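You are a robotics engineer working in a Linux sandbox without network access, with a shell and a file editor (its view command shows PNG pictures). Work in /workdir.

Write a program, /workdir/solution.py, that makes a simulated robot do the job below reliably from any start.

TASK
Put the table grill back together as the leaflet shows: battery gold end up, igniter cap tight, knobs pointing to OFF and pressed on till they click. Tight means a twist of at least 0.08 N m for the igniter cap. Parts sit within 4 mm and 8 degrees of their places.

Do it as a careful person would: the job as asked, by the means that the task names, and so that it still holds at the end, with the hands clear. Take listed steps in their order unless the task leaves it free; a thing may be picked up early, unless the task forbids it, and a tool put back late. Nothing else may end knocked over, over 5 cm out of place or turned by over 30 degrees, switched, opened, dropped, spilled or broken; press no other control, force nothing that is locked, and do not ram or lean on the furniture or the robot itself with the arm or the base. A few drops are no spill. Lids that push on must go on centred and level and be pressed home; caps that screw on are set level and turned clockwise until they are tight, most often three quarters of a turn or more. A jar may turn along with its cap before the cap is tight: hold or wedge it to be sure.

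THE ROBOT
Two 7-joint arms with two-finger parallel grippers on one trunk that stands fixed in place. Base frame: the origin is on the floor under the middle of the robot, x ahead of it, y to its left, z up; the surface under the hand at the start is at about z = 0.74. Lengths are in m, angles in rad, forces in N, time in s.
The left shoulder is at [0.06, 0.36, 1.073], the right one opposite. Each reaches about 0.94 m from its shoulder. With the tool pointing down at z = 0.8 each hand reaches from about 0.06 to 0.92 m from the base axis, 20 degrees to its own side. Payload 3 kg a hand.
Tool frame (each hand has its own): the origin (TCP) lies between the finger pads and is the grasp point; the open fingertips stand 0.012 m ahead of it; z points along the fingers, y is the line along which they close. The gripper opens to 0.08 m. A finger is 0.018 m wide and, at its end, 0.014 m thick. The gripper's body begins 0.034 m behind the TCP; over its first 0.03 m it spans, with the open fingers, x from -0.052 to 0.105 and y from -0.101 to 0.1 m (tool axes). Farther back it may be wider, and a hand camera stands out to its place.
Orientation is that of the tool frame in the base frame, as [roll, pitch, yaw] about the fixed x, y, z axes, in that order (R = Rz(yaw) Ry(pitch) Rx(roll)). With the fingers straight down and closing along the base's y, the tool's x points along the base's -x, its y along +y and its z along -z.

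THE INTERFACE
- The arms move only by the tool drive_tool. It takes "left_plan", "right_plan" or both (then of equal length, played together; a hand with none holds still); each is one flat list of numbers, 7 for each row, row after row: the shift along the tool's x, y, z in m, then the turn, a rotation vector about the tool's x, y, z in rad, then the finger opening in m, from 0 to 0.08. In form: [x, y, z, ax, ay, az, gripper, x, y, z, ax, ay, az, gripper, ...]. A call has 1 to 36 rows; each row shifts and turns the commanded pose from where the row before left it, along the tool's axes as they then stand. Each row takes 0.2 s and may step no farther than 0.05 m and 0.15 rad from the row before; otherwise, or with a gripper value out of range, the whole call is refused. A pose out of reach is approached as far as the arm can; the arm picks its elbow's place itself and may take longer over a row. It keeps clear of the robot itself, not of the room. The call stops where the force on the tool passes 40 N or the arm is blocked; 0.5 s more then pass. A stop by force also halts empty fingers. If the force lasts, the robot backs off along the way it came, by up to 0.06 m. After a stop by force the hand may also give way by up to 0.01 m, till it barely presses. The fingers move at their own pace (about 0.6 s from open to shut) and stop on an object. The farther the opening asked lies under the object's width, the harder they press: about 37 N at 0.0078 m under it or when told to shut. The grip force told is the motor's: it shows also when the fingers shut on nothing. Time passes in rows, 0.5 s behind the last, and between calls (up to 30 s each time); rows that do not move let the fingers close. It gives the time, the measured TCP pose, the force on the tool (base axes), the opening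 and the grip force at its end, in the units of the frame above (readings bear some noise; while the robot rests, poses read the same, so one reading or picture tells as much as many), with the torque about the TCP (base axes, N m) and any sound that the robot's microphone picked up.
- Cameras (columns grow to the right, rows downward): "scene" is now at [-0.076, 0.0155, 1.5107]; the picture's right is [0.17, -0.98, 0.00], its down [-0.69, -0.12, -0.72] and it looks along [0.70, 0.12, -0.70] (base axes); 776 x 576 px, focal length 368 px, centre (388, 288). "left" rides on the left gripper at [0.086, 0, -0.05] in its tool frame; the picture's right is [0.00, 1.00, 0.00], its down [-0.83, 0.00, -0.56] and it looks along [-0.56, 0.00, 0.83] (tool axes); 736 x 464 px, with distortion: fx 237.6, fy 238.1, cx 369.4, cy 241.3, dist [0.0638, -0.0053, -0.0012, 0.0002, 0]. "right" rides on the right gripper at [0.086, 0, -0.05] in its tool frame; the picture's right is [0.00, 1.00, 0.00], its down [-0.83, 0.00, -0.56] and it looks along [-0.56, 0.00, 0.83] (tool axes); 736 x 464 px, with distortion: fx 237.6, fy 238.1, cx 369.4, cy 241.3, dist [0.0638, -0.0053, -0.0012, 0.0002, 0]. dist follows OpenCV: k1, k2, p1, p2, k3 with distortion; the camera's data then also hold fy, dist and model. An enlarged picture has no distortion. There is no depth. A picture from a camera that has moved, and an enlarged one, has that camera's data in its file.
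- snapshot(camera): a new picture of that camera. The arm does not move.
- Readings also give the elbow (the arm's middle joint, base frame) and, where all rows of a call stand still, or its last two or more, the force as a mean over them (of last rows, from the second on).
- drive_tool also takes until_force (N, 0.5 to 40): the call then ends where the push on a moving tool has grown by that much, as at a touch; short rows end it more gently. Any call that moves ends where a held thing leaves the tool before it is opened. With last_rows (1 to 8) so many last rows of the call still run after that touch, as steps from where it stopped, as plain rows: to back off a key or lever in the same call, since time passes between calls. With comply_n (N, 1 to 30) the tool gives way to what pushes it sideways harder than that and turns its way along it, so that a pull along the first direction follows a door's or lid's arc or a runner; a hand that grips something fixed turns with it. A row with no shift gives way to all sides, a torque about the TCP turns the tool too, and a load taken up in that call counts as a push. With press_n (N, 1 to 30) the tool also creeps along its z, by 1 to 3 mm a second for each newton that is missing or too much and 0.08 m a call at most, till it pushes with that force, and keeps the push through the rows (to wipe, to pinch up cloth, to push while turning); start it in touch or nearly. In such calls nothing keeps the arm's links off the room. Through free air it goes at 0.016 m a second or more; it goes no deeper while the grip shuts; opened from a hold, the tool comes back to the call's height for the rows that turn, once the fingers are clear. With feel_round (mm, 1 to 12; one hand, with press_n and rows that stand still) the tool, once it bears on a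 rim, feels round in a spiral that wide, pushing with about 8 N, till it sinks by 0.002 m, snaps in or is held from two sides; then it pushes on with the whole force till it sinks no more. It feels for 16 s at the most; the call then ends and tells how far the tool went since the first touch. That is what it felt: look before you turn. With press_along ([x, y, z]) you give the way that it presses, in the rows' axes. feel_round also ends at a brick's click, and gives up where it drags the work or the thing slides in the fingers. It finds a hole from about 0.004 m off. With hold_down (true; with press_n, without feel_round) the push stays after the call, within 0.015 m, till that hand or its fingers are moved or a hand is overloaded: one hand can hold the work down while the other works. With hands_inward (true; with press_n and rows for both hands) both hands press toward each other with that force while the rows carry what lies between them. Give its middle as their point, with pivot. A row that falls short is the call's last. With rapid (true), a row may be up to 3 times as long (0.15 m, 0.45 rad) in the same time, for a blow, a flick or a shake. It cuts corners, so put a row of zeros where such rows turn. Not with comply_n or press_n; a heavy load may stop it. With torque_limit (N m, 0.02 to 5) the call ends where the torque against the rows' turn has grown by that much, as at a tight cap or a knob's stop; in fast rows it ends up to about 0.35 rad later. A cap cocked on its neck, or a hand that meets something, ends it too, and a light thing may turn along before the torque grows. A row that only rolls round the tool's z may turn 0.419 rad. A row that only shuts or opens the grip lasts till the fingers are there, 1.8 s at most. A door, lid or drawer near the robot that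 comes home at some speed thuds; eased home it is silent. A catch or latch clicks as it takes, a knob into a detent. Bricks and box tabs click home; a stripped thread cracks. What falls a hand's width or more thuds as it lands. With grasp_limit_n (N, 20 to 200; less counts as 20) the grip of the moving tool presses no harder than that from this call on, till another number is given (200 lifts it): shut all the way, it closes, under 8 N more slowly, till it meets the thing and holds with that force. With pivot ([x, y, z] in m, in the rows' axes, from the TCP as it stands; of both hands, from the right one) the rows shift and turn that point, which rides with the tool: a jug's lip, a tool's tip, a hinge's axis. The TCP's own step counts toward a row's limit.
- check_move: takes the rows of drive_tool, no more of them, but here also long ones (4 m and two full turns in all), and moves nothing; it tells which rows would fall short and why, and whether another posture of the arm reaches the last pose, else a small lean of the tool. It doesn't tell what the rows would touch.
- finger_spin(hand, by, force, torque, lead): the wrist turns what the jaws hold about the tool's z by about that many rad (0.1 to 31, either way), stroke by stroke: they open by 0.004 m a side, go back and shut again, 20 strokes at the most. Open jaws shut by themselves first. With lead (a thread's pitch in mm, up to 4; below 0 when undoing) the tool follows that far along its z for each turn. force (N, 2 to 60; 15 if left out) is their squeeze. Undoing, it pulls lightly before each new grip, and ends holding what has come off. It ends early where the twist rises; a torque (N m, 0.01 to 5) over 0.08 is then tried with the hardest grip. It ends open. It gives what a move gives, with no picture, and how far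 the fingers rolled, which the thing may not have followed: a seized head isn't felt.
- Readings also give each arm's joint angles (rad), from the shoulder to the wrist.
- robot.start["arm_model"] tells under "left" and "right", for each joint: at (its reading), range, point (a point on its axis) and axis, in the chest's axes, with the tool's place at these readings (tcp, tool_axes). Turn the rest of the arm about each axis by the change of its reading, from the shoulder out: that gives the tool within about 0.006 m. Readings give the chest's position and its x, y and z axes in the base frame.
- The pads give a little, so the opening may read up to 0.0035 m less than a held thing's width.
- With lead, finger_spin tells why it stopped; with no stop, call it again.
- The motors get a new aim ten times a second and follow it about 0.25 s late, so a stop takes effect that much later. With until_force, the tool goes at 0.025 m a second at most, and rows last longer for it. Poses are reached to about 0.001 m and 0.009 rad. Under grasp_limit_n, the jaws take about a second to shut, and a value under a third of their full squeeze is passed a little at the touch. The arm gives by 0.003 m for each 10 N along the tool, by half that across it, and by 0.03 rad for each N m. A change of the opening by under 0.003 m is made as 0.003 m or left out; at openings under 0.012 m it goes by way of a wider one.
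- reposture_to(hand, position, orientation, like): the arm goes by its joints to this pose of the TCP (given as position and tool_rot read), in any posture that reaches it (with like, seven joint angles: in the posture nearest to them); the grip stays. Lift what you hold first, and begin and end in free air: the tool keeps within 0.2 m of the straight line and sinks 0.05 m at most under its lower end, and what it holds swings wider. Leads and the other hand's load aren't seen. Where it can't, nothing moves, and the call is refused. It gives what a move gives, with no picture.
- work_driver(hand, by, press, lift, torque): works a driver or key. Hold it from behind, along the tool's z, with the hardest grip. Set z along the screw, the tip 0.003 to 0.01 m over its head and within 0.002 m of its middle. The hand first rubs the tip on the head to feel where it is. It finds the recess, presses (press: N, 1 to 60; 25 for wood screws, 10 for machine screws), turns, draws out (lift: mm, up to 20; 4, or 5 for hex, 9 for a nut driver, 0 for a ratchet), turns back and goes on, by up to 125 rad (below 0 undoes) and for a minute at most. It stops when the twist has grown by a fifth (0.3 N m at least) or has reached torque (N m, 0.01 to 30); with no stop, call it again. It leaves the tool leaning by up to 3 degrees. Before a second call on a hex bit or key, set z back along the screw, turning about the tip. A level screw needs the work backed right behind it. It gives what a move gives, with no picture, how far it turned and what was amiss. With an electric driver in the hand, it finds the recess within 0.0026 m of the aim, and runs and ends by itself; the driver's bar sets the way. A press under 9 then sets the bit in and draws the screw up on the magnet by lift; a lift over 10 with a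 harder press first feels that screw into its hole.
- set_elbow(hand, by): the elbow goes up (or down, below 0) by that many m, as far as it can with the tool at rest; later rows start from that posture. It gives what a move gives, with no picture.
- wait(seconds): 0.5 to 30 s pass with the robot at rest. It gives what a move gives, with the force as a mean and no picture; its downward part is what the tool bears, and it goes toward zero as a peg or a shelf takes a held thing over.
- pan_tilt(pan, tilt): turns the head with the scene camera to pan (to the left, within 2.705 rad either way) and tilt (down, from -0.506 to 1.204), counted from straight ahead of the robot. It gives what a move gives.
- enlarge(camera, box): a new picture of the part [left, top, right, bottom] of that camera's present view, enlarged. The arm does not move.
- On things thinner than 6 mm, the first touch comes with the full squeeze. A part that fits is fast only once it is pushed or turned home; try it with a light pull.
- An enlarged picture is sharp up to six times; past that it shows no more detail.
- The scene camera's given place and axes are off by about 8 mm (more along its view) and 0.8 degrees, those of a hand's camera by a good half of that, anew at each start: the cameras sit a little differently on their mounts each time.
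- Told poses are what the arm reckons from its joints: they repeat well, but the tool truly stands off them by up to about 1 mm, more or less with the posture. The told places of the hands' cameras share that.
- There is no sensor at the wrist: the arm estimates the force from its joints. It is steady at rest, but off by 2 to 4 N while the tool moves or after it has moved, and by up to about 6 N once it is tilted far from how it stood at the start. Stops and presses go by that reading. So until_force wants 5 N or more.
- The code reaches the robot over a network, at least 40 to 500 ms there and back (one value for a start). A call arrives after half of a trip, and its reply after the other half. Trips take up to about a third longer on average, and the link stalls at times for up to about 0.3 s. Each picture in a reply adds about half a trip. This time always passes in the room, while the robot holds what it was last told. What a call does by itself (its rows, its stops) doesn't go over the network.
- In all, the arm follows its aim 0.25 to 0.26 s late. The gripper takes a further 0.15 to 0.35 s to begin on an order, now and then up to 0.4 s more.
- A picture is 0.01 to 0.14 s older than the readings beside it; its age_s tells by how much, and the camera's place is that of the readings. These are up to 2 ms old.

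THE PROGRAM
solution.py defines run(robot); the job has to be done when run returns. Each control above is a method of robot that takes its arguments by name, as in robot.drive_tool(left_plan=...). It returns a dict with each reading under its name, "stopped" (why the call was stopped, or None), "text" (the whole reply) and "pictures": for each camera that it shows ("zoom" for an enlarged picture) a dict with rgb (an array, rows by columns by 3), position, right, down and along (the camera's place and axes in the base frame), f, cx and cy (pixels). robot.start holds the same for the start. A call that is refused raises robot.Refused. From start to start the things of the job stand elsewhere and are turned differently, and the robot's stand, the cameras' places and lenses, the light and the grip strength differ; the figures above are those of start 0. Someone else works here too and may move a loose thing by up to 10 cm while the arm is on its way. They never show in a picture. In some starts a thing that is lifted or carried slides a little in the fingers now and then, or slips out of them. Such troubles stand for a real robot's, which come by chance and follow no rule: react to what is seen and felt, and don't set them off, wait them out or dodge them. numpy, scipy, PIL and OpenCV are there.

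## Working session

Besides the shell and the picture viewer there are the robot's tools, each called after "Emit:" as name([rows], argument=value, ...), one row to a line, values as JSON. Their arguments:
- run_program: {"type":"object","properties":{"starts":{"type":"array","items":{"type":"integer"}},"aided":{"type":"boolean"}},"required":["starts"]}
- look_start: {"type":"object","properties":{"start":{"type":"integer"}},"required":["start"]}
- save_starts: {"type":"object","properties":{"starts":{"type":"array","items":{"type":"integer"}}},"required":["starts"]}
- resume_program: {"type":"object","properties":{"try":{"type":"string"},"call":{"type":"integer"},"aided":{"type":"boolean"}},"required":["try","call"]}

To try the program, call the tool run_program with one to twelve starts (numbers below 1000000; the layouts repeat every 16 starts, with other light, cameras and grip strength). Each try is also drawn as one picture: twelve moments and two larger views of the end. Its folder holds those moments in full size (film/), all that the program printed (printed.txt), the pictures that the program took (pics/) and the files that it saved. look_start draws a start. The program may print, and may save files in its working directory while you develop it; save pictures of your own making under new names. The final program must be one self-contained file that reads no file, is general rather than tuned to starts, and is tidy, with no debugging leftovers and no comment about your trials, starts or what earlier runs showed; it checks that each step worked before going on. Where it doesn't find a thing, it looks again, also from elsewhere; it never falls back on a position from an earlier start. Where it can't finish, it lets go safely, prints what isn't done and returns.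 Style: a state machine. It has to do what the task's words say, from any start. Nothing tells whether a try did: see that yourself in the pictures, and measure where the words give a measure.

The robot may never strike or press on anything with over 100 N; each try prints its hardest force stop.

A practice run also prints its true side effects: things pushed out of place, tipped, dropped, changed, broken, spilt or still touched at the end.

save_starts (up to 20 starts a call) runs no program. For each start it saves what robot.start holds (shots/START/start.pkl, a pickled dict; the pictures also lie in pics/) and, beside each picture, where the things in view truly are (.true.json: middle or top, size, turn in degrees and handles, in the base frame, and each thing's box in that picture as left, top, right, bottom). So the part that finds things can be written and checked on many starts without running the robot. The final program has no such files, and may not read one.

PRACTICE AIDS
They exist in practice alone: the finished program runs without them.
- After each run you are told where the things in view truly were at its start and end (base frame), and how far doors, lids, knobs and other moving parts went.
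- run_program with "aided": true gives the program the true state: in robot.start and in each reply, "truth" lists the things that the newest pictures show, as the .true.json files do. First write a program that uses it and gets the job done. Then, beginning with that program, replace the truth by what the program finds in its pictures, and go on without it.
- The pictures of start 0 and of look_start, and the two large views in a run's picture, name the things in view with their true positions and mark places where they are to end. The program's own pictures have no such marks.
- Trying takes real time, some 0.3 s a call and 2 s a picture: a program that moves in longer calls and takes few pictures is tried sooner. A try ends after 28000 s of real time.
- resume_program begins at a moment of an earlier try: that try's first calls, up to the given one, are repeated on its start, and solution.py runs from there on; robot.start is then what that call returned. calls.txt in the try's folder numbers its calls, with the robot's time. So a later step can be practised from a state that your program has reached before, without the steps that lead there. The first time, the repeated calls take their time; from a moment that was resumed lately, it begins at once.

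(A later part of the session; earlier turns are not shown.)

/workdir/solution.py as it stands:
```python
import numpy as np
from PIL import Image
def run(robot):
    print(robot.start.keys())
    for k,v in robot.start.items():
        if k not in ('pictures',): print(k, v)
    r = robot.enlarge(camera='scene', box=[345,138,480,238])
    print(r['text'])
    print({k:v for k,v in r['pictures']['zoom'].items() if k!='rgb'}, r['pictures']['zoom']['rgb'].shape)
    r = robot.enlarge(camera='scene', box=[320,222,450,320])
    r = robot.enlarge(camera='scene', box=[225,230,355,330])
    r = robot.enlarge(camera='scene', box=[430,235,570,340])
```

View /workdir/runs/002_start0/pics/001_zoom.png

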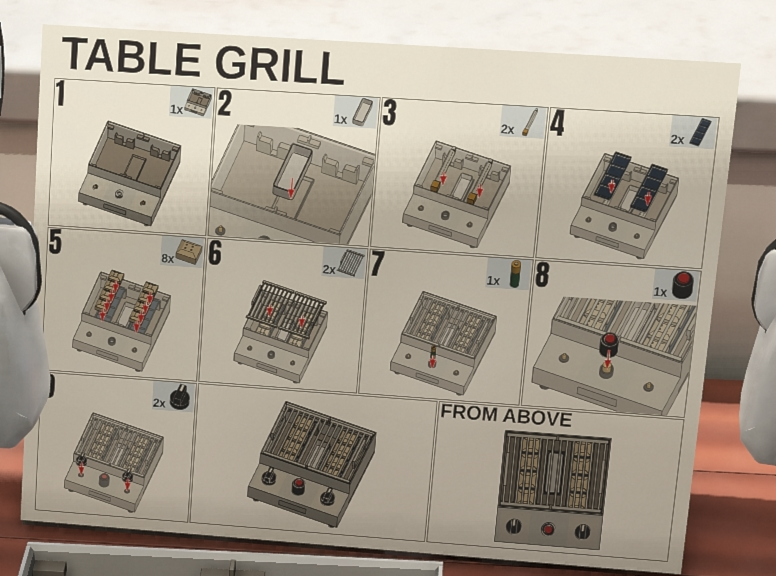

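View /workdir/runs/002_start0/pics/002_zoom.png

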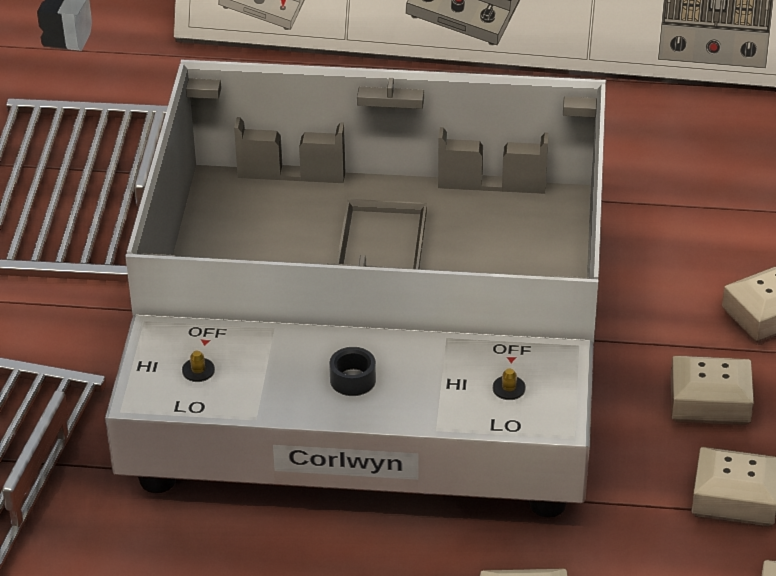

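View /workdir/runs/002_start0/pics/003_zoom.png

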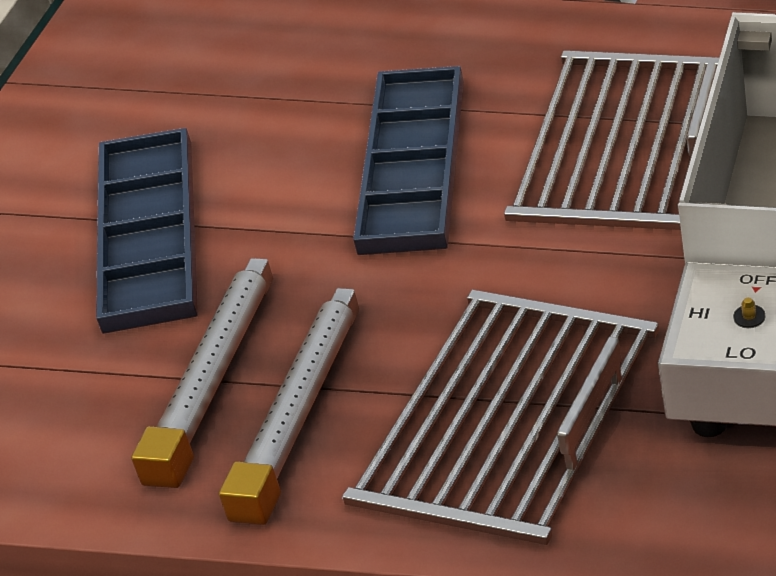

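View /workdir/runs/002_start0/pics/004_zoom.png

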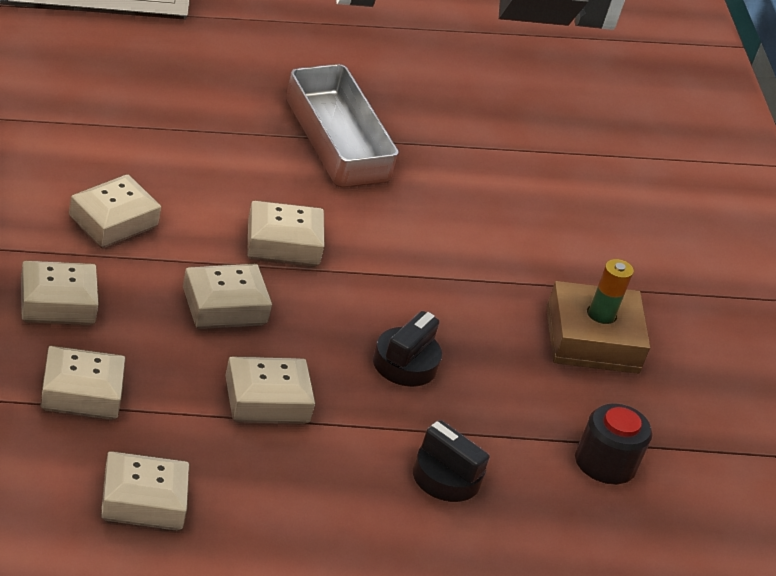

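View /workdir/runs/002_start0/film.png

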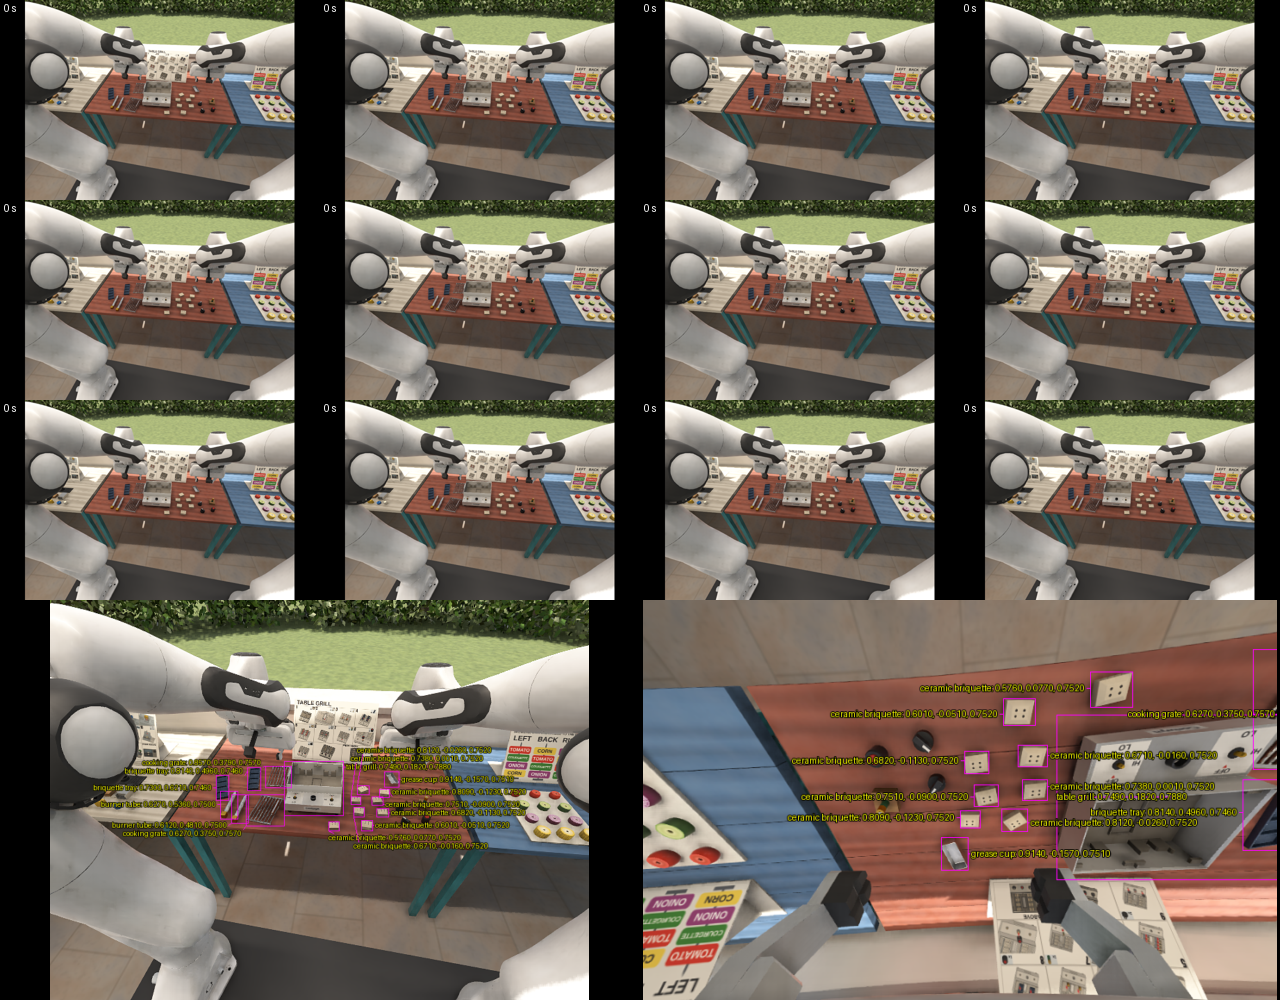

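```bash
cd /workdir; cat > /tmp/a.py <<'EOF'
import pickle, json, numpy as np, cv2
ims=[]
for s in range(16):
    d=pickle.load(open(f'shots/{s}/start.pkl','rb'))
    th={}
    for c in ('scene','left','right'):
        for t in json.load(open(f'shots/{s}/pics/000_{c}.true.json'))['things']:
            th[(t['name'],tuple(t['centre']))]=t
    print('---',s,d['left_position'],d['right_position'],d['head pan, tilt'],d['chest position'], d['pictures']['scene']['position'], d['pictures']['scene']['f'], d['pictures']['left']['f'], d['pictures']['right']['f'])
    for k in sorted(th):
        t=th[k]
        if 'ceramic' in t['name']: continue
        print('   ',t['name'],t['centre'],t['size'],t['yaw'],t['foot_top_z'][0])
    b=[t for t in th.values() if 'ceramic' in t['name']]
    print('    briq',len(b),b[0]['size'],[ (t['centre'][0],t['centre'][1],t['yaw']) for t in b])
    ims.append(d['pictures']['scene']['rgb'][120:400,130:650])
for k in range(2):
    im=np.vstack([np.hstack(ims[8*k+2*i:8*k+2*i+2]) for i in range(4)])
    cv2.imwrite(f'pics/all{k}.png',cv2.resize(im,None,fx=1.4,fy=1.4,interpolation=cv2.INTER_CUBIC)[...,::-1])
EOF
python3 /tmp/a.py
```

```text
--- 0 [0.5564, 0.304, 1.0732] [0.6275, -0.1481, 1.0502] [0.175, 0.773] [0.0, 0.0001, 1.073] [-0.076   0.0155  1.5107] 368.5 237.6 237.6
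    briquette tray [0.73, 0.621, 0.746] [0.05, 0.157, 0.012] -64.0 0.74
    briquette tray [0.814, 0.496, 0.746] [0.05, 0.157, 0.012] -74.0 0.74
    burner tube [0.612, 0.481, 0.75] [0.02, 0.157, 0.021] -87.0 0.74
    burner tube [0.627, 0.536, 0.75] [0.02, 0.157, 0.021] -86.0 0.74
    cooking grate [0.627, 0.375, 0.757] [0.108, 0.157, 0.034] -95.0 0.74
    cooking grate [0.857, 0.379, 0.757] [0.108, 0.157, 0.034] -85.0 0.74
    grease cup [0.914, -0.157, 0.751] [0.036, 0.09, 0.022] -71.0 0.74
    table grill [0.749, 0.182, 0.788] [0.232, 0.244, 0.097] -85.0 0.74
    briq 8 [0.041, 0.033, 0.024] [(0.601, -0.051, -91.0), (0.576, 0.077, -79.0), (0.738, 0.001, -84.0), (0.812, -0.026, -52.0), (0.671, -0.016, -91.0), (0.682, -0.113, -83.0), (0.751, -0.09, -76.0), (0.809, -0.123, -91.0)]
--- 1 [0.504, 0.2516, 1.0488] [0.582, -0.1758, 1.0207] [0.11, 0.805] [-0.0, 0.0, 1.0731] [-0.0769  0.0097  1.5079] 329.4 237.6 237.6
    briquette tray [0.828, 0.533, 0.746] [0.05, 0.157, 0.012] -78.0 0.74
    briquette tray [0.861, 0.638, 0.746] [0.05, 0.157, 0.012] -80.0 0.74
    burner tube [0.598, 0.492, 0.75] [0.02, 0.157, 0.021] -87.0 0.74
    burner tube [0.684, 0.605, 0.75] [0.02, 0.157, 0.021] -100.0 0.74
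    cooking grate [0.61, 0.404, 0.757] [0.108, 0.157, 0.034] -81.0 0.74
    cooking grate [0.824, 0.416, 0.757] [0.108, 0.157, 0.034] -82.0 0.74
    grease cup [0.814, -0.166, 0.751] [0.036, 0.09, 0.022] -83.0 0.74
    table grill [0.738, 0.197, 0.788] [0.232, 0.244, 0.097] -93.0 0.74
    briq 8 [0.041, 0.033, 0.024] [(0.592, -0.024, -98.0), (0.683, -0.018, -96.0), (0.749, 0.003, -81.0), (0.807, 0.028, -59.0), (0.599, -0.094, -65.0), (0.655, -0.092, -82.0), (0.716, -0.08, -108.0), (0.85, -0.081, -66.0)]
--- 2 [0.6316, 0.2367, 1.0421] [0.4573, -0.242, 1.1137] [-0.017, 0.759] [-0.0, 0.0003, 1.073] [-7.3900e-02 -1.4000e-03  1.5121e+00] 309.7 237.6 237.6
    briquette tray [0.814, 0.537, 0.746] [0.05, 0.157, 0.012] -66.0 0.74
    briquette tray [0.922, 0.371, 0.746] [0.05, 0.157, 0.012] -93.0 0.74
    burner tube [0.738, 0.383, 0.75] [0.02, 0.157, 0.021] -101.0 0.74
    burner tube [0.739, 0.444, 0.75] [0.02, 0.157, 0.021] -92.0 0.74
    cooking grate [0.707, 0.293, 0.757] [0.108, 0.157, 0.034] -95.0 0.74
    cooking grate [0.93, 0.252, 0.757] [0.108, 0.157, 0.034] -92.0 0.74
    grease cup [0.854, -0.342, 0.751] [0.036, 0.09, 0.022] -87.0 0.74
    table grill [0.766, 0.048, 0.788] [0.232, 0.244, 0.097] -109.0 0.74
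    briq 8 [0.041, 0.033, 0.024] [(0.598, -0.117, -95.0), (0.699, -0.134, -101.0), (0.778, -0.151, -91.0), (0.829, -0.161, -98.0), (0.624, -0.192, -76.0), (0.692, -0.223, -98.0), (0.762, -0.207, -94.0), (0.862, -0.242, -60.0)]
--- 3 [0.4795, 0.2245, 1.1176] [0.6313, -0.2661, 1.0495] [0.175, 0.63] [-0.0, -0.0001, 1.0731] [-0.0696  0.0166  1.524 ] 399.1 237.6 237.6
    briquette tray [0.715, 0.609, 0.746] [0.05, 0.157, 0.012] -60.0 0.74
    briquette tray [0.822, 0.481, 0.746] [0.05, 0.157, 0.012] -86.0 0.74
    burner tube [0.619, 0.518, 0.75] [0.02, 0.157, 0.021] -89.0 0.74
    burner tube [0.645, 0.463, 0.75] [0.02, 0.157, 0.021] -87.0 0.74
    cooking grate [0.635, 0.37, 0.757] [0.108, 0.157, 0.034] -92.0 0.74
    cooking grate [0.869, 0.372, 0.757] [0.108, 0.157, 0.034] -88.0 0.74
    grease cup [0.897, -0.217, 0.751] [0.036, 0.09, 0.022] -91.0 0.74
    table grill [0.743, 0.15, 0.788] [0.232, 0.244, 0.097] -82.0 0.74
    briq 8 [0.041, 0.033, 0.024] [(0.593, -0.034, -98.0), (0.693, -0.04, -82.0), (0.752, -0.032, -60.0), (0.825, -0.022, -100.0), (0.623, -0.141, -98.0), (0.685, -0.142, -95.0), (0.748, -0.1, -92.0), (0.829, -0.104, -96.0)]
--- 4 [0.5061, 0.1655, 1.1005] [0.5957, -0.2963, 1.0201] [-0.063, 0.763] [-0.0001, 0.0001, 1.0727] [-0.0742 -0.0057  1.5117] 317.1 237.6 237.6
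    briquette tray [0.818, 0.495, 0.746] [0.05, 0.157, 0.012] -120.0 0.74
    briquette tray [0.927, 0.349, 0.746] [0.05, 0.157, 0.012] -102.0 0.74
    burner tube [0.688, 0.355, 0.75] [0.02, 0.157, 0.021] -84.0 0.74
    burner tube [0.712, 0.424, 0.75] [0.02, 0.157, 0.021] -95.0 0.74
    cooking grate [0.676, 0.252, 0.757] [0.108, 0.157, 0.034] -97.0 0.74
    cooking grate [0.914, 0.232, 0.757] [0.108, 0.157, 0.034] -92.0 0.74
    grease cup [0.758, -0.332, 0.751] [0.036, 0.09, 0.022] -105.0 0.74
    table grill [0.746, 0.041, 0.788] [0.232, 0.244, 0.097] -101.0 0.74
    briq 8 [0.041, 0.033, 0.024] [(0.606, -0.119, -111.0), (0.677, -0.134, -83.0), (0.742, -0.143, -98.0), (0.807, -0.171, -94.0), (0.6, -0.183, -112.0), (0.66, -0.214, -83.0), (0.72, -0.213, -100.0), (0.828, -0.259, -115.0)]
--- 5 [0.5162, 0.2466, 1.076] [0.5333, -0.2722, 1.0383] [0.143, 0.796] [-0.0, -0.0002, 1.0729] [-0.0768  0.0125  1.5087] 305.4 237.6 237.6
    briquette tray [0.793, 0.564, 0.746] [0.05, 0.157, 0.012] -106.0 0.74
    briquette tray [0.913, 0.429, 0.746] [0.05, 0.157, 0.012] -97.0 0.74
    burner tube [0.684, 0.41, 0.75] [0.02, 0.157, 0.021] -79.0 0.74
    burner tube [0.739, 0.483, 0.75] [0.02, 0.157, 0.021] -100.0 0.74
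    cooking grate [0.667, 0.305, 0.757] [0.108, 0.157, 0.034] -98.0 0.74
    cooking grate [0.887, 0.315, 0.757] [0.108, 0.157, 0.034] -97.0 0.74
    grease cup [0.837, -0.268, 0.751] [0.036, 0.09, 0.022] -84.0 0.74
    table grill [0.713, 0.092, 0.788] [0.232, 0.244, 0.097] -92.0 0.74
    briq 8 [0.041, 0.033, 0.024] [(0.633, -0.063, -93.0), (0.696, -0.068, -83.0), (0.751, -0.098, -97.0), (0.827, -0.073, -63.0), (0.613, -0.172, -71.0), (0.686, -0.149, -104.0), (0.745, -0.166, -91.0), (0.827, -0.173, -103.0)]
--- 6 [0.6568, 0.2187, 1.0413] [0.5678, -0.3442, 1.0128] [-0.054, 0.574] [0.0001, 0.0001, 1.0731] [-0.0661 -0.0053  1.5295] 372.5 237.6 237.6
    briquette tray [0.803, 0.475, 0.746] [0.05, 0.157, 0.012] -104.0 0.74
    briquette tray [0.907, 0.348, 0.746] [0.05, 0.157, 0.012] -90.0 0.74
    burner tube [0.709, 0.356, 0.75] [0.02, 0.157, 0.021] -94.0 0.74
    burner tube [0.719, 0.408, 0.75] [0.02, 0.157, 0.021] -89.0 0.74
    cooking grate [0.701, 0.213, 0.757] [0.108, 0.157, 0.034] -96.0 0.74
    cooking grate [0.911, 0.233, 0.757] [0.108, 0.157, 0.034] -92.0 0.74
    grease cup [0.867, -0.298, 0.751] [0.036, 0.09, 0.022] -77.0 0.74
    table grill [0.787, -0.01, 0.788] [0.232, 0.244, 0.097] -90.0 0.74
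    briq 8 [0.041, 0.033, 0.024] [(0.659, -0.174, -95.0), (0.618, -0.088, -85.0), (0.779, -0.174, -80.0), (0.897, -0.191, -56.0), (0.609, -0.258, -84.0), (0.676, -0.238, -98.0), (0.835, -0.196, -90.0), (0.761, -0.254, -102.0)]
--- 7 [0.5952, 0.1824, 1.0128] [0.6385, -0.2429, 1.0507] [0.073, 0.771] [0.0001, 0.0001, 1.0729] [-0.0749  0.0066  1.5108] 382.4 237.6 237.6
    briquette tray [0.855, 0.411, 0.746] [0.05, 0.157, 0.012] -91.0 0.74
    briquette tray [0.912, 0.518, 0.746] [0.05, 0.157, 0.012] -97.0 0.74
    burner tube [0.671, 0.412, 0.75] [0.02, 0.157, 0.021] -85.0 0.74
    burner tube [0.685, 0.505, 0.75] [0.02, 0.157, 0.021] -61.0 0.74
    cooking grate [0.656, 0.302, 0.757] [0.108, 0.157, 0.034] -94.0 0.74
    cooking grate [0.856, 0.3, 0.757] [0.108, 0.157, 0.034] -93.0 0.74
    grease cup [0.805, -0.286, 0.751] [0.036, 0.09, 0.022] -99.0 0.74
    table grill [0.709, 0.08, 0.788] [0.232, 0.244, 0.097] -86.0 0.74
    briq 8 [0.041, 0.033, 0.024] [(0.617, -0.102, -77.0), (0.675, -0.116, -85.0), (0.758, -0.091, -97.0), (0.849, -0.127, -102.0), (0.606, -0.164, -80.0), (0.682, -0.197, -73.0), (0.757, -0.156, -86.0), (0.846, -0.208, -76.0)]
--- 8 [0.6301, 0.2549, 1.0523] [0.4923, -0.1867, 1.0466] [0.143, 0.792] [-0.0002, 0.0, 1.073] [-0.0765  0.0126  1.509 ] 328.3 237.6 237.6
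    briquette tray [0.855, 0.452, 0.746] [0.05, 0.157, 0.012] -97.0 0.74
    briquette tray [0.862, 0.568, 0.746] [0.05, 0.157, 0.012] -104.0 0.74
    burner tube [0.638, 0.439, 0.75] [0.02, 0.157, 0.021] -92.0 0.74
    burner tube [0.671, 0.511, 0.75] [0.02, 0.157, 0.021] -99.0 0.74
    cooking grate [0.636, 0.332, 0.757] [0.108, 0.157, 0.034] -89.0 0.74
    cooking grate [0.85, 0.331, 0.757] [0.108, 0.157, 0.034] -99.0 0.74
    grease cup [0.834, -0.205, 0.751] [0.036, 0.09, 0.022] -95.0 0.74
    table grill [0.726, 0.081, 0.788] [0.232, 0.244, 0.097] -88.0 0.74
    briq 8 [0.041, 0.033, 0.024] [(0.602, -0.096, -95.0), (0.683, -0.085, -76.0), (0.768, -0.073, -93.0), (0.853, -0.075, -105.0), (0.596, -0.158, -101.0), (0.655, -0.165, -72.0), (0.758, -0.141, -78.0), (0.835, -0.141, -79.0)]
--- 9 [0.4356, 0.2771, 1.0989] [0.5104, -0.1559, 1.0916] [0.204, 0.801] [-0.0, 0.0001, 1.073] [-0.0779  0.0178  1.5082] 323.6 237.6 237.6
    briquette tray [0.706, 0.65, 0.746] [0.05, 0.157, 0.012] -106.0 0.74
    briquette tray [0.794, 0.528, 0.746] [0.05, 0.157, 0.012] -84.0 0.74
    burner tube [0.612, 0.508, 0.75] [0.02, 0.157, 0.021] -79.0 0.74
    burner tube [0.616, 0.559, 0.75] [0.02, 0.157, 0.021] -85.0 0.74
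    cooking grate [0.637, 0.413, 0.757] [0.108, 0.157, 0.034] -83.0 0.74
    cooking grate [0.828, 0.42, 0.757] [0.108, 0.157, 0.034] -82.0 0.74
    grease cup [0.849, -0.147, 0.751] [0.036, 0.09, 0.022] -93.0 0.74
    table grill [0.705, 0.201, 0.788] [0.232, 0.244, 0.097] -87.0 0.74
    briq 8 [0.041, 0.033, 0.024] [(0.622, 0.026, -101.0), (0.682, 0.011, -75.0), (0.763, 0.008, -107.0), (0.854, 0.026, -111.0), (0.621, -0.043, -93.0), (0.707, -0.08, -79.0), (0.763, -0.056, -78.0), (0.862, -0.053, -94.0)]
--- 10 [0.5748, 0.3099, 1.1012] [0.6702, -0.132, 1.0286] [0.211, 0.787] [0.0001, 0.0001, 1.0729] [-0.0774  0.0187  1.5094] 324.9 237.6 237.6
    briquette tray [0.668, 0.689, 0.746] [0.05, 0.157, 0.012] -104.0 0.74
    briquette tray [0.791, 0.554, 0.746] [0.05, 0.157, 0.012] -86.0 0.74
    burner tube [0.577, 0.578, 0.75] [0.02, 0.157, 0.021] -76.0 0.74
    burner tube [0.58, 0.506, 0.75] [0.02, 0.157, 0.021] -89.0 0.74
    cooking grate [0.625, 0.388, 0.757] [0.108, 0.157, 0.034] -83.0 0.74
    cooking grate [0.838, 0.435, 0.757] [0.108, 0.157, 0.034] -71.0 0.74
    grease cup [0.821, -0.154, 0.751] [0.036, 0.09, 0.022] -98.0 0.74
    table grill [0.74, 0.19, 0.788] [0.232, 0.244, 0.097] -89.0 0.74
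    briq 8 [0.041, 0.033, 0.024] [(0.587, 0.011, -107.0), (0.662, -0.007, -55.0), (0.753, 0.01, -103.0), (0.866, 0.025, -77.0), (0.603, -0.073, -95.0), (0.66, -0.079, -90.0), (0.751, -0.077, -76.0), (0.817, -0.066, -75.0)]
--- 11 [0.6179, 0.2438, 1.0472] [0.5644, -0.1994, 1.1022] [0.066, 0.777] [-0.0001, -0.0001, 1.0731] [-0.075   0.0059  1.5105] 313.0 237.6 237.6
    briquette tray [0.867, 0.413, 0.746] [0.05, 0.157, 0.012] -91.0 0.74
    briquette tray [0.91, 0.515, 0.746] [0.05, 0.157, 0.012] -117.0 0.74
    burner tube [0.68, 0.458, 0.75] [0.02, 0.157, 0.021] -102.0 0.74
    burner tube [0.688, 0.396, 0.75] [0.02, 0.157, 0.021] -93.0 0.74
    cooking grate [0.672, 0.304, 0.757] [0.108, 0.157, 0.034] -87.0 0.74
    cooking grate [0.894, 0.297, 0.757] [0.108, 0.157, 0.034] -87.0 0.74
    grease cup [0.772, -0.293, 0.751] [0.036, 0.09, 0.022] -81.0 0.74
    table grill [0.75, 0.093, 0.788] [0.232, 0.244, 0.097] -89.0 0.74
    briq 8 [0.041, 0.033, 0.024] [(0.624, -0.072, -80.0), (0.681, -0.087, -84.0), (0.749, -0.083, -104.0), (0.844, -0.137, -79.0), (0.589, -0.138, -56.0), (0.657, -0.155, -88.0), (0.745, -0.154, -121.0), (0.835, -0.201, -104.0)]
--- 12 [0.617, 0.2157, 1.0849] [0.4847, -0.2408, 1.1067] [0.124, 0.759] [-0.0, 0.0001, 1.0731] [-0.0746  0.0112  1.5119] 294.3 237.6 237.6
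    briquette tray [0.767, 0.612, 0.746] [0.05, 0.157, 0.012] -79.0 0.74
    briquette tray [0.848, 0.481, 0.746] [0.05, 0.157, 0.012] -92.0 0.74
    burner tube [0.633, 0.484, 0.75] [0.02, 0.157, 0.021] -82.0 0.74
    burner tube [0.673, 0.441, 0.75] [0.02, 0.157, 0.021] -88.0 0.74
    cooking grate [0.636, 0.343, 0.757] [0.108, 0.157, 0.034] -88.0 0.74
    cooking grate [0.823, 0.359, 0.757] [0.108, 0.157, 0.034] -80.0 0.74
    grease cup [0.886, -0.22, 0.751] [0.036, 0.09, 0.022] -87.0 0.74
    table grill [0.759, 0.132, 0.788] [0.232, 0.244, 0.097] -102.0 0.74
    briq 8 [0.041, 0.033, 0.024] [(0.632, -0.069, -96.0), (0.691, -0.055, -82.0), (0.761, -0.054, -73.0), (0.825, -0.059, -71.0), (0.622, -0.138, -86.0), (0.702, -0.133, -51.0), (0.76, -0.113, -88.0), (0.904, -0.085, -115.0)]
--- 13 [0.4876, 0.2489, 1.0315] [0.5095, -0.1872, 1.0844] [0.11, 0.749] [0.0, -0.0001, 1.073] [-0.0739  0.0099  1.513 ] 361.5 237.6 237.6
    briquette tray [0.837, 0.584, 0.746] [0.05, 0.157, 0.012] -108.0 0.74
    briquette tray [0.849, 0.468, 0.746] [0.05, 0.157, 0.012] -86.0 0.74
    burner tube [0.658, 0.438, 0.75] [0.02, 0.157, 0.021] -77.0 0.74
    burner tube [0.674, 0.493, 0.75] [0.02, 0.157, 0.021] -86.0 0.74
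    cooking grate [0.668, 0.328, 0.757] [0.108, 0.157, 0.034] -85.0 0.74
    cooking grate [0.851, 0.35, 0.757] [0.108, 0.157, 0.034] -95.0 0.74
    grease cup [0.937, -0.235, 0.751] [0.036, 0.09, 0.022] -107.0 0.74
    table grill [0.784, 0.116, 0.788] [0.232, 0.244, 0.097] -72.0 0.74
    briq 8 [0.041, 0.033, 0.024] [(0.638, -0.074, -80.0), (0.709, -0.09, -91.0), (0.795, -0.077, -82.0), (0.894, -0.076, -58.0), (0.633, -0.158, -85.0), (0.729, -0.149, -87.0), (0.802, -0.146, -78.0), (0.886, -0.163, -70.0)]
--- 14 [0.4862, 0.3398, 1.0283] [0.66, -0.23, 1.0394] [0.216, 0.768] [0.0, -0.0, 1.0729] [-0.0764  0.0193  1.5113] 312.1 237.6 237.6
    briquette tray [0.734, 0.68, 0.746] [0.05, 0.157, 0.012] -90.0 0.74
    briquette tray [0.809, 0.565, 0.746] [0.05, 0.157, 0.012] -89.0 0.74
    burner tube [0.599, 0.543, 0.75] [0.02, 0.157, 0.021] -87.0 0.74
    burner tube [0.63, 0.493, 0.75] [0.02, 0.157, 0.021] -81.0 0.74
    cooking grate [0.613, 0.397, 0.757] [0.108, 0.157, 0.034] -82.0 0.74
    cooking grate [0.853, 0.442, 0.757] [0.108, 0.157, 0.034] -68.0 0.74
    grease cup [0.821, -0.128, 0.751] [0.036, 0.09, 0.022] -89.0 0.74
    table grill [0.726, 0.216, 0.788] [0.232, 0.244, 0.097] -84.0 0.74
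    briq 8 [0.041, 0.033, 0.024] [(0.628, 0.044, -124.0), (0.698, 0.021, -68.0), (0.762, 0.065, -79.0), (0.888, 0.07, -96.0), (0.626, -0.075, -85.0), (0.69, -0.041, -85.0), (0.835, 0.043, -85.0), (0.865, -0.049, -60.0)]
--- 15 [0.4931, 0.1468, 1.1143] [0.4916, -0.1939, 1.1054] [0.068, 0.763] [0.0001, -0.0, 1.0729] [-0.0743  0.006   1.5116] 328.9 237.6 237.6
    briquette tray [0.824, 0.565, 0.746] [0.05, 0.157, 0.012] -104.0 0.74
    briquette tray [0.88, 0.418, 0.746] [0.05, 0.157, 0.012] -85.0 0.74
    burner tube [0.685, 0.487, 0.75] [0.02, 0.157, 0.021] -85.0 0.74
    burner tube [0.701, 0.417, 0.75] [0.02, 0.157, 0.021] -109.0 0.74
    cooking grate [0.675, 0.308, 0.757] [0.108, 0.157, 0.034] -86.0 0.74
    cooking grate [0.871, 0.29, 0.757] [0.108, 0.157, 0.034] -87.0 0.74
    grease cup [0.807, -0.272, 0.751] [0.036, 0.09, 0.022] -84.0 0.74
    table grill [0.709, 0.092, 0.788] [0.232, 0.244, 0.097] -89.0 0.74
    briq 8 [0.041, 0.033, 0.024] [(0.595, -0.099, -92.0), (0.679, -0.078, -70.0), (0.751, -0.092, -106.0), (0.873, -0.085, -57.0), (0.623, -0.163, -93.0), (0.686, -0.168, -83.0), (0.752, -0.175, -116.0), (0.819, -0.152, -113.0)]
```

View /workdir/pics/all0.png

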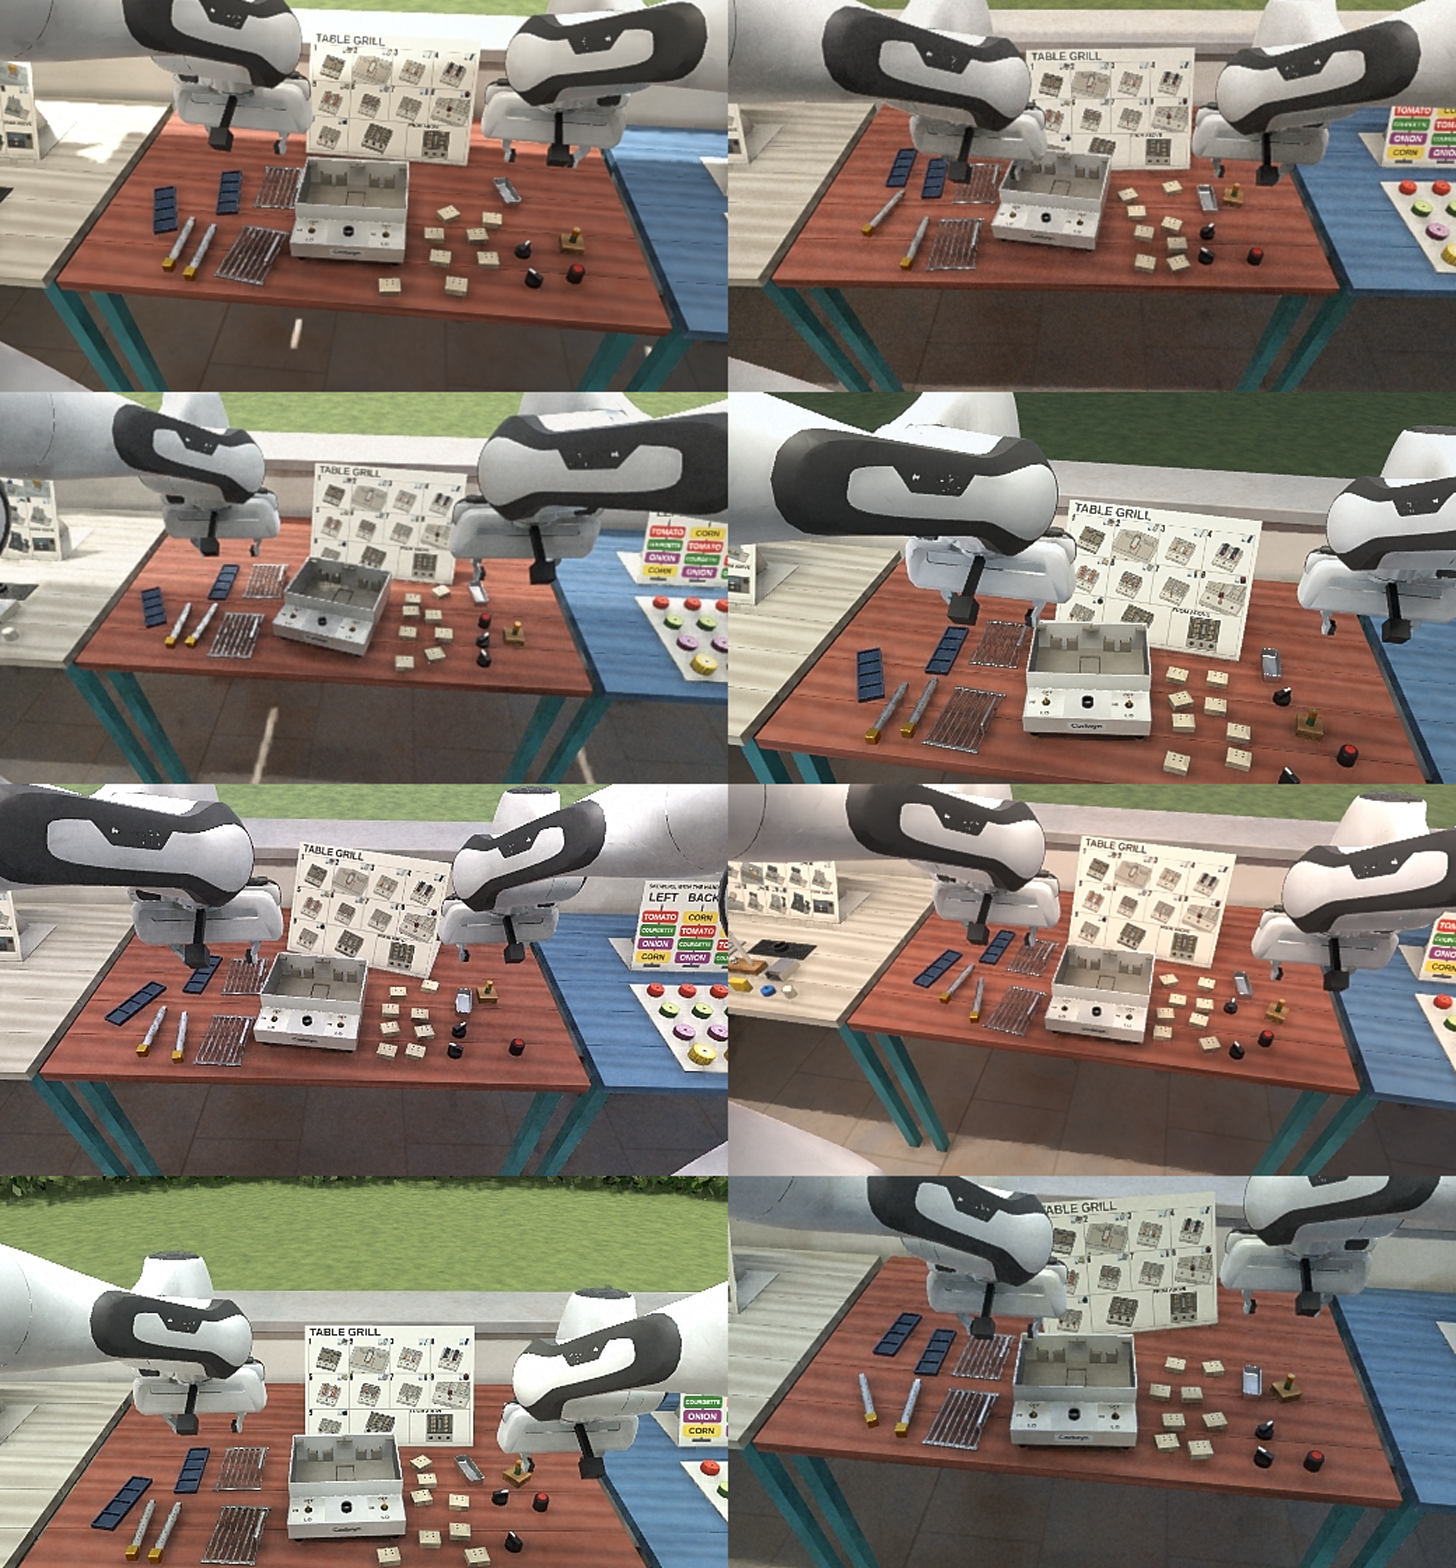

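View /workdir/pics/all1.png

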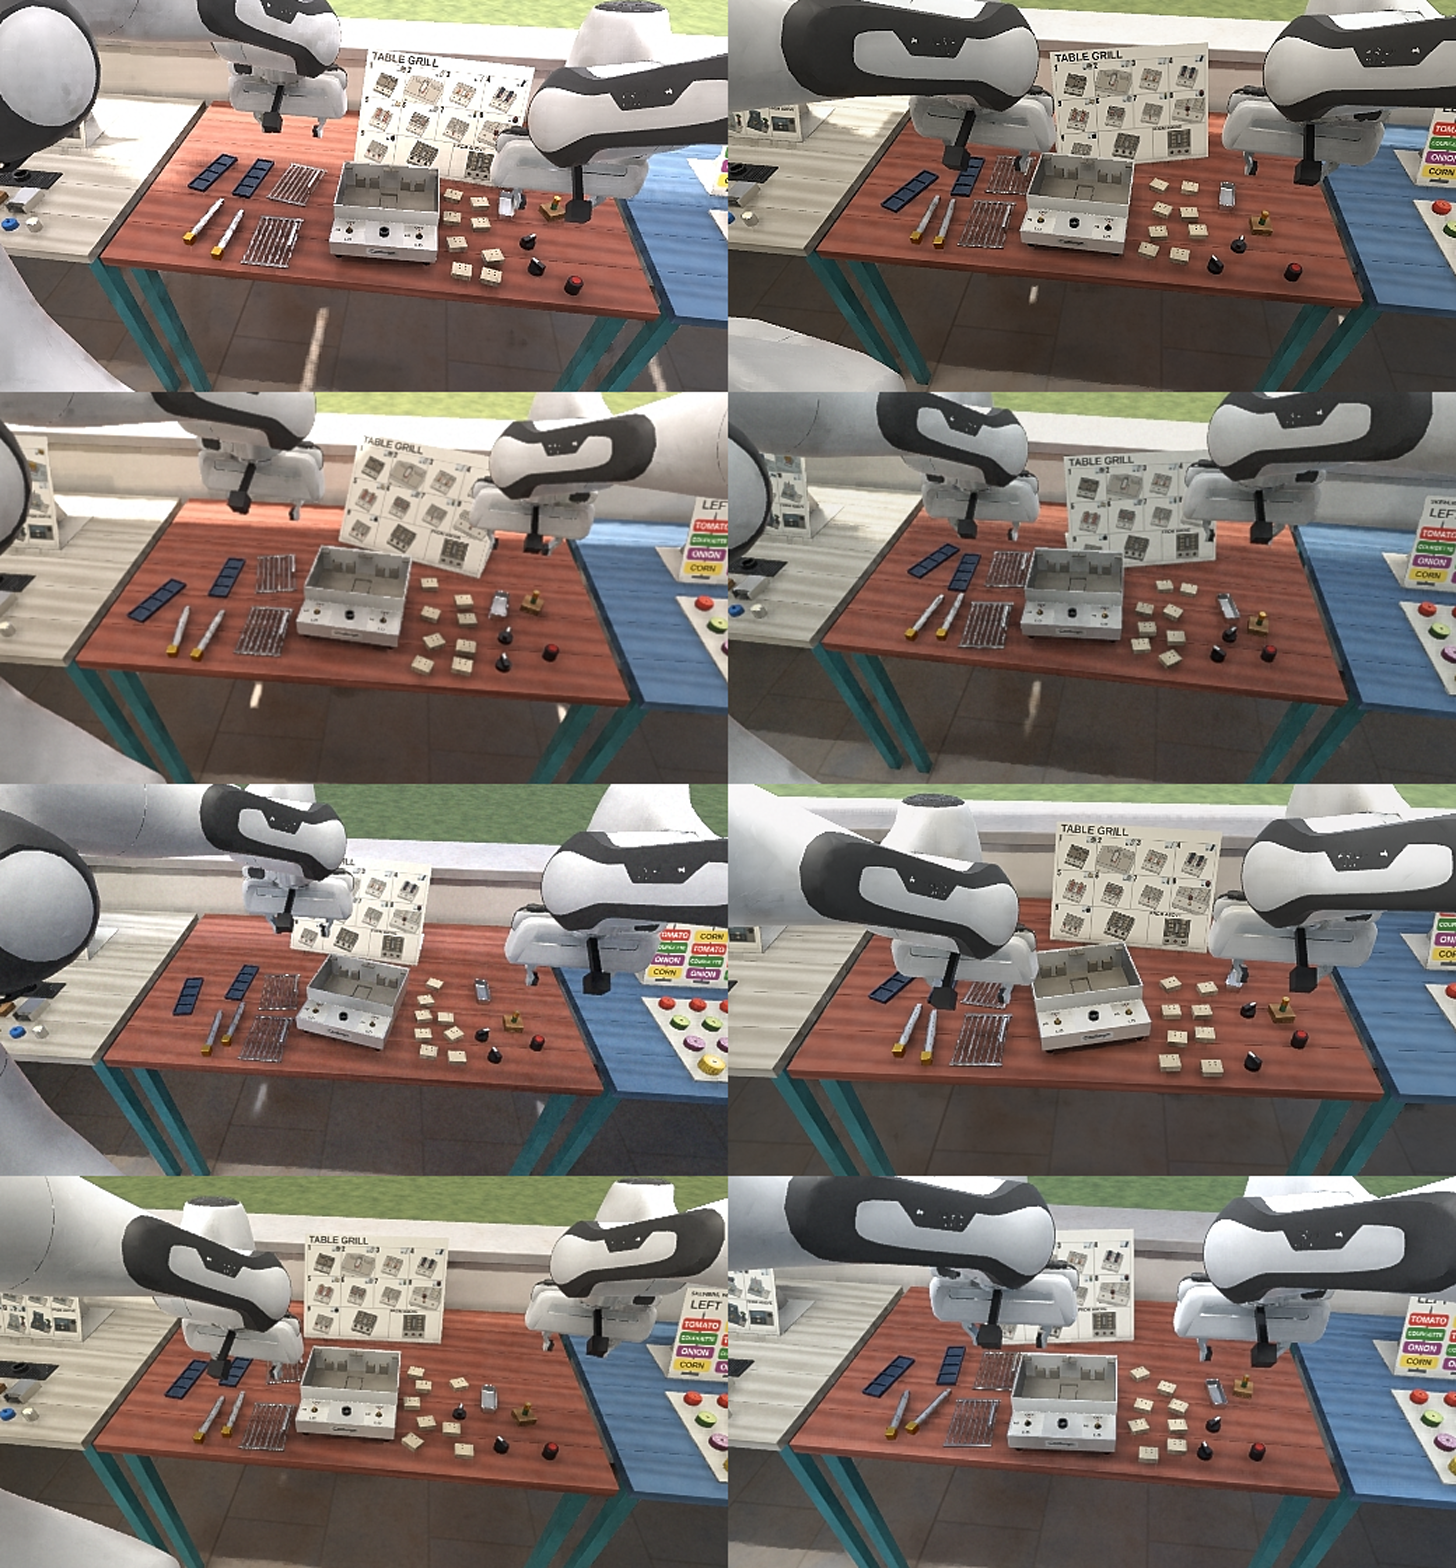

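```bash
cd /workdir; mkdir -p dev; cat > dev/explib.py <<'EOF'
import numpy as np, cv2, math, os, pickle, time
from scipy.spatial.transform import Rotation as Rot
np.set_printoptions(precision=4, suppress=True, linewidth=200)
def down(yaw=0.0, pitch=0.0, roll=0.0):
    """fingers down; yaw about base z; pitch>0 leans fingertips back toward the robot (camera looks more straight down)"""
    R0=np.diag([-1.,1.,-1.])
    return Rot.from_euler('z',yaw).as_matrix()@Rot.from_euler('y',pitch).as_matrix()@Rot.from_euler('x',roll).as_matrix()@R0
class X:
    def __init__(s,robot):
        s.r=robot; s.last=robot.start; s.g={h:min(0.08,robot.start[h+'_gripper_width']) for h in('left','right')}
    def pose(s,h):
        return np.array(s.last[h+'_position']), Rot.from_euler('xyz',s.last[h+'_tool_rot']).as_matrix()
    def call(s,name,**k):
        r=getattr(s.r,name)(**k)
        if 'left_position' in r: s.last=r
        return r
    def rows(s,p,R,p1,R1,g,step=0.04,turn=0.14):
        rv=Rot.from_matrix(R.T@R1).as_rotvec()
        n=max(1,math.ceil(np.linalg.norm(p1-p)/step),math.ceil(np.linalg.norm(rv)/turn))
        out=[]
        for i in range(n):
            Ri=R@Rot.from_rotvec(rv*i/n).as_matrix()
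            out+=list(Ri.T@(p1-p)/n)+list(rv/n)+[g]
        return [float(v) for v in out]
    def go(s,h,p1,R1=None,g=None,step=0.04,show=False,**k):
        p,R=s.pose(h)
        if R1 is None: R1=R
        if g is not None: s.g[h]=g
        rows=s.rows(p,R,np.array(p1,float),R1,s.g[h],step)
        while rows:
            r=s.call('drive_tool',**{h+'_plan':rows[:252]},**k); rows=rows[252:]
            if r['stopped']: break
        p,R=s.pose(h)
        print('go',h,np.array(p1),'err',(p-p1)*1000,Rot.from_matrix(R@R1.T).as_rotvec()*1000,'F',r[h+'_force'],'w',r[h+'_gripper_width'],r['stopped'],list(r.get('pictures',{})))
        if show: print(r['text'])
        return r
    def zoom(s,h,P,half=60):
        """enlarge round a base point"""
        if h=='scene':
            c=s.r.start['pictures']['scene']; W,H=776,576
            d=np.array(P)-c['position']; u=c['cx']+c['f']*(d@c['right'])/(d@c['along']); v=c['cy']+c['f']*(d@c['down'])/(d@c['along'])
        else:
            p,R=s.pose(h); W,H=736,464
            d=R.T@(np.array(P)-p)-[0.086,0,-0.05]
            x=d@[0,1,0];y=d@[-.8265,0,-.563];z=d@[-.563,0,.8265]
            x/=z;y/=z;r2=x*x+y*y;k=1+.0638*r2-.0053*r2*r2
            u=369.4+237.6*x*k; v=241.3+238.1*y*k
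        hv=half*H/W
        u=min(max(u,half),W-half); v=min(max(v,hv),H-hv)
        r=s.r.enlarge(camera=h,box=[int(u-half),int(v-hv),int(u+half),int(v+hv)])
        return r
EOF
cat > dev/e1.py <<'EOF'
def run(robot):
    x=X(robot)
    print(os.getcwd(), os.listdir('.'), os.path.exists('/workdir/dev'))
    G=np.array([0.749,0.182,0.74]); yaw=math.radians(5)
    Rg=Rot.from_euler('z',yaw).as_matrix()
    def g(a,b,c): return G+Rg@np.array([a,b,c])
    x.go('right',[0.55,-0.3,1.05],down(),show=True)
    # overhead
    x.go('left',g(0.04,0,0.24),down(yaw,0.3),show=True)
    r=x.call('snapshot',camera='left'); print(r['text'], r.keys()); print({k:v for k,v in r['pictures']['left'].items() if k!='rgb'})
    r=x.zoom('left',g(0,0,0.06),200); print(r['text']);print({k:v for k,v in r['pictures']['zoom'].items() if k!='rgb'}, r['pictures']['zoom']['rgb'].shape)
    x.zoom('left',g(0.04,0,0.04),120)
    x.zoom('left',g(-0.085,0.07,0.06),62)
    x.zoom('left',g(-0.085,-0.07,0.06),62)
    x.zoom('left',g(-0.085,0.0,0.06),62)
    # leaflet
    x.go('left',g(0.03,-0.06,0.24),down(yaw,-0.35))
    x.call('snapshot',camera='left')
EOF
cat dev/explib.py dev/e1.py > solution.py
```

```text
(no output)
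```

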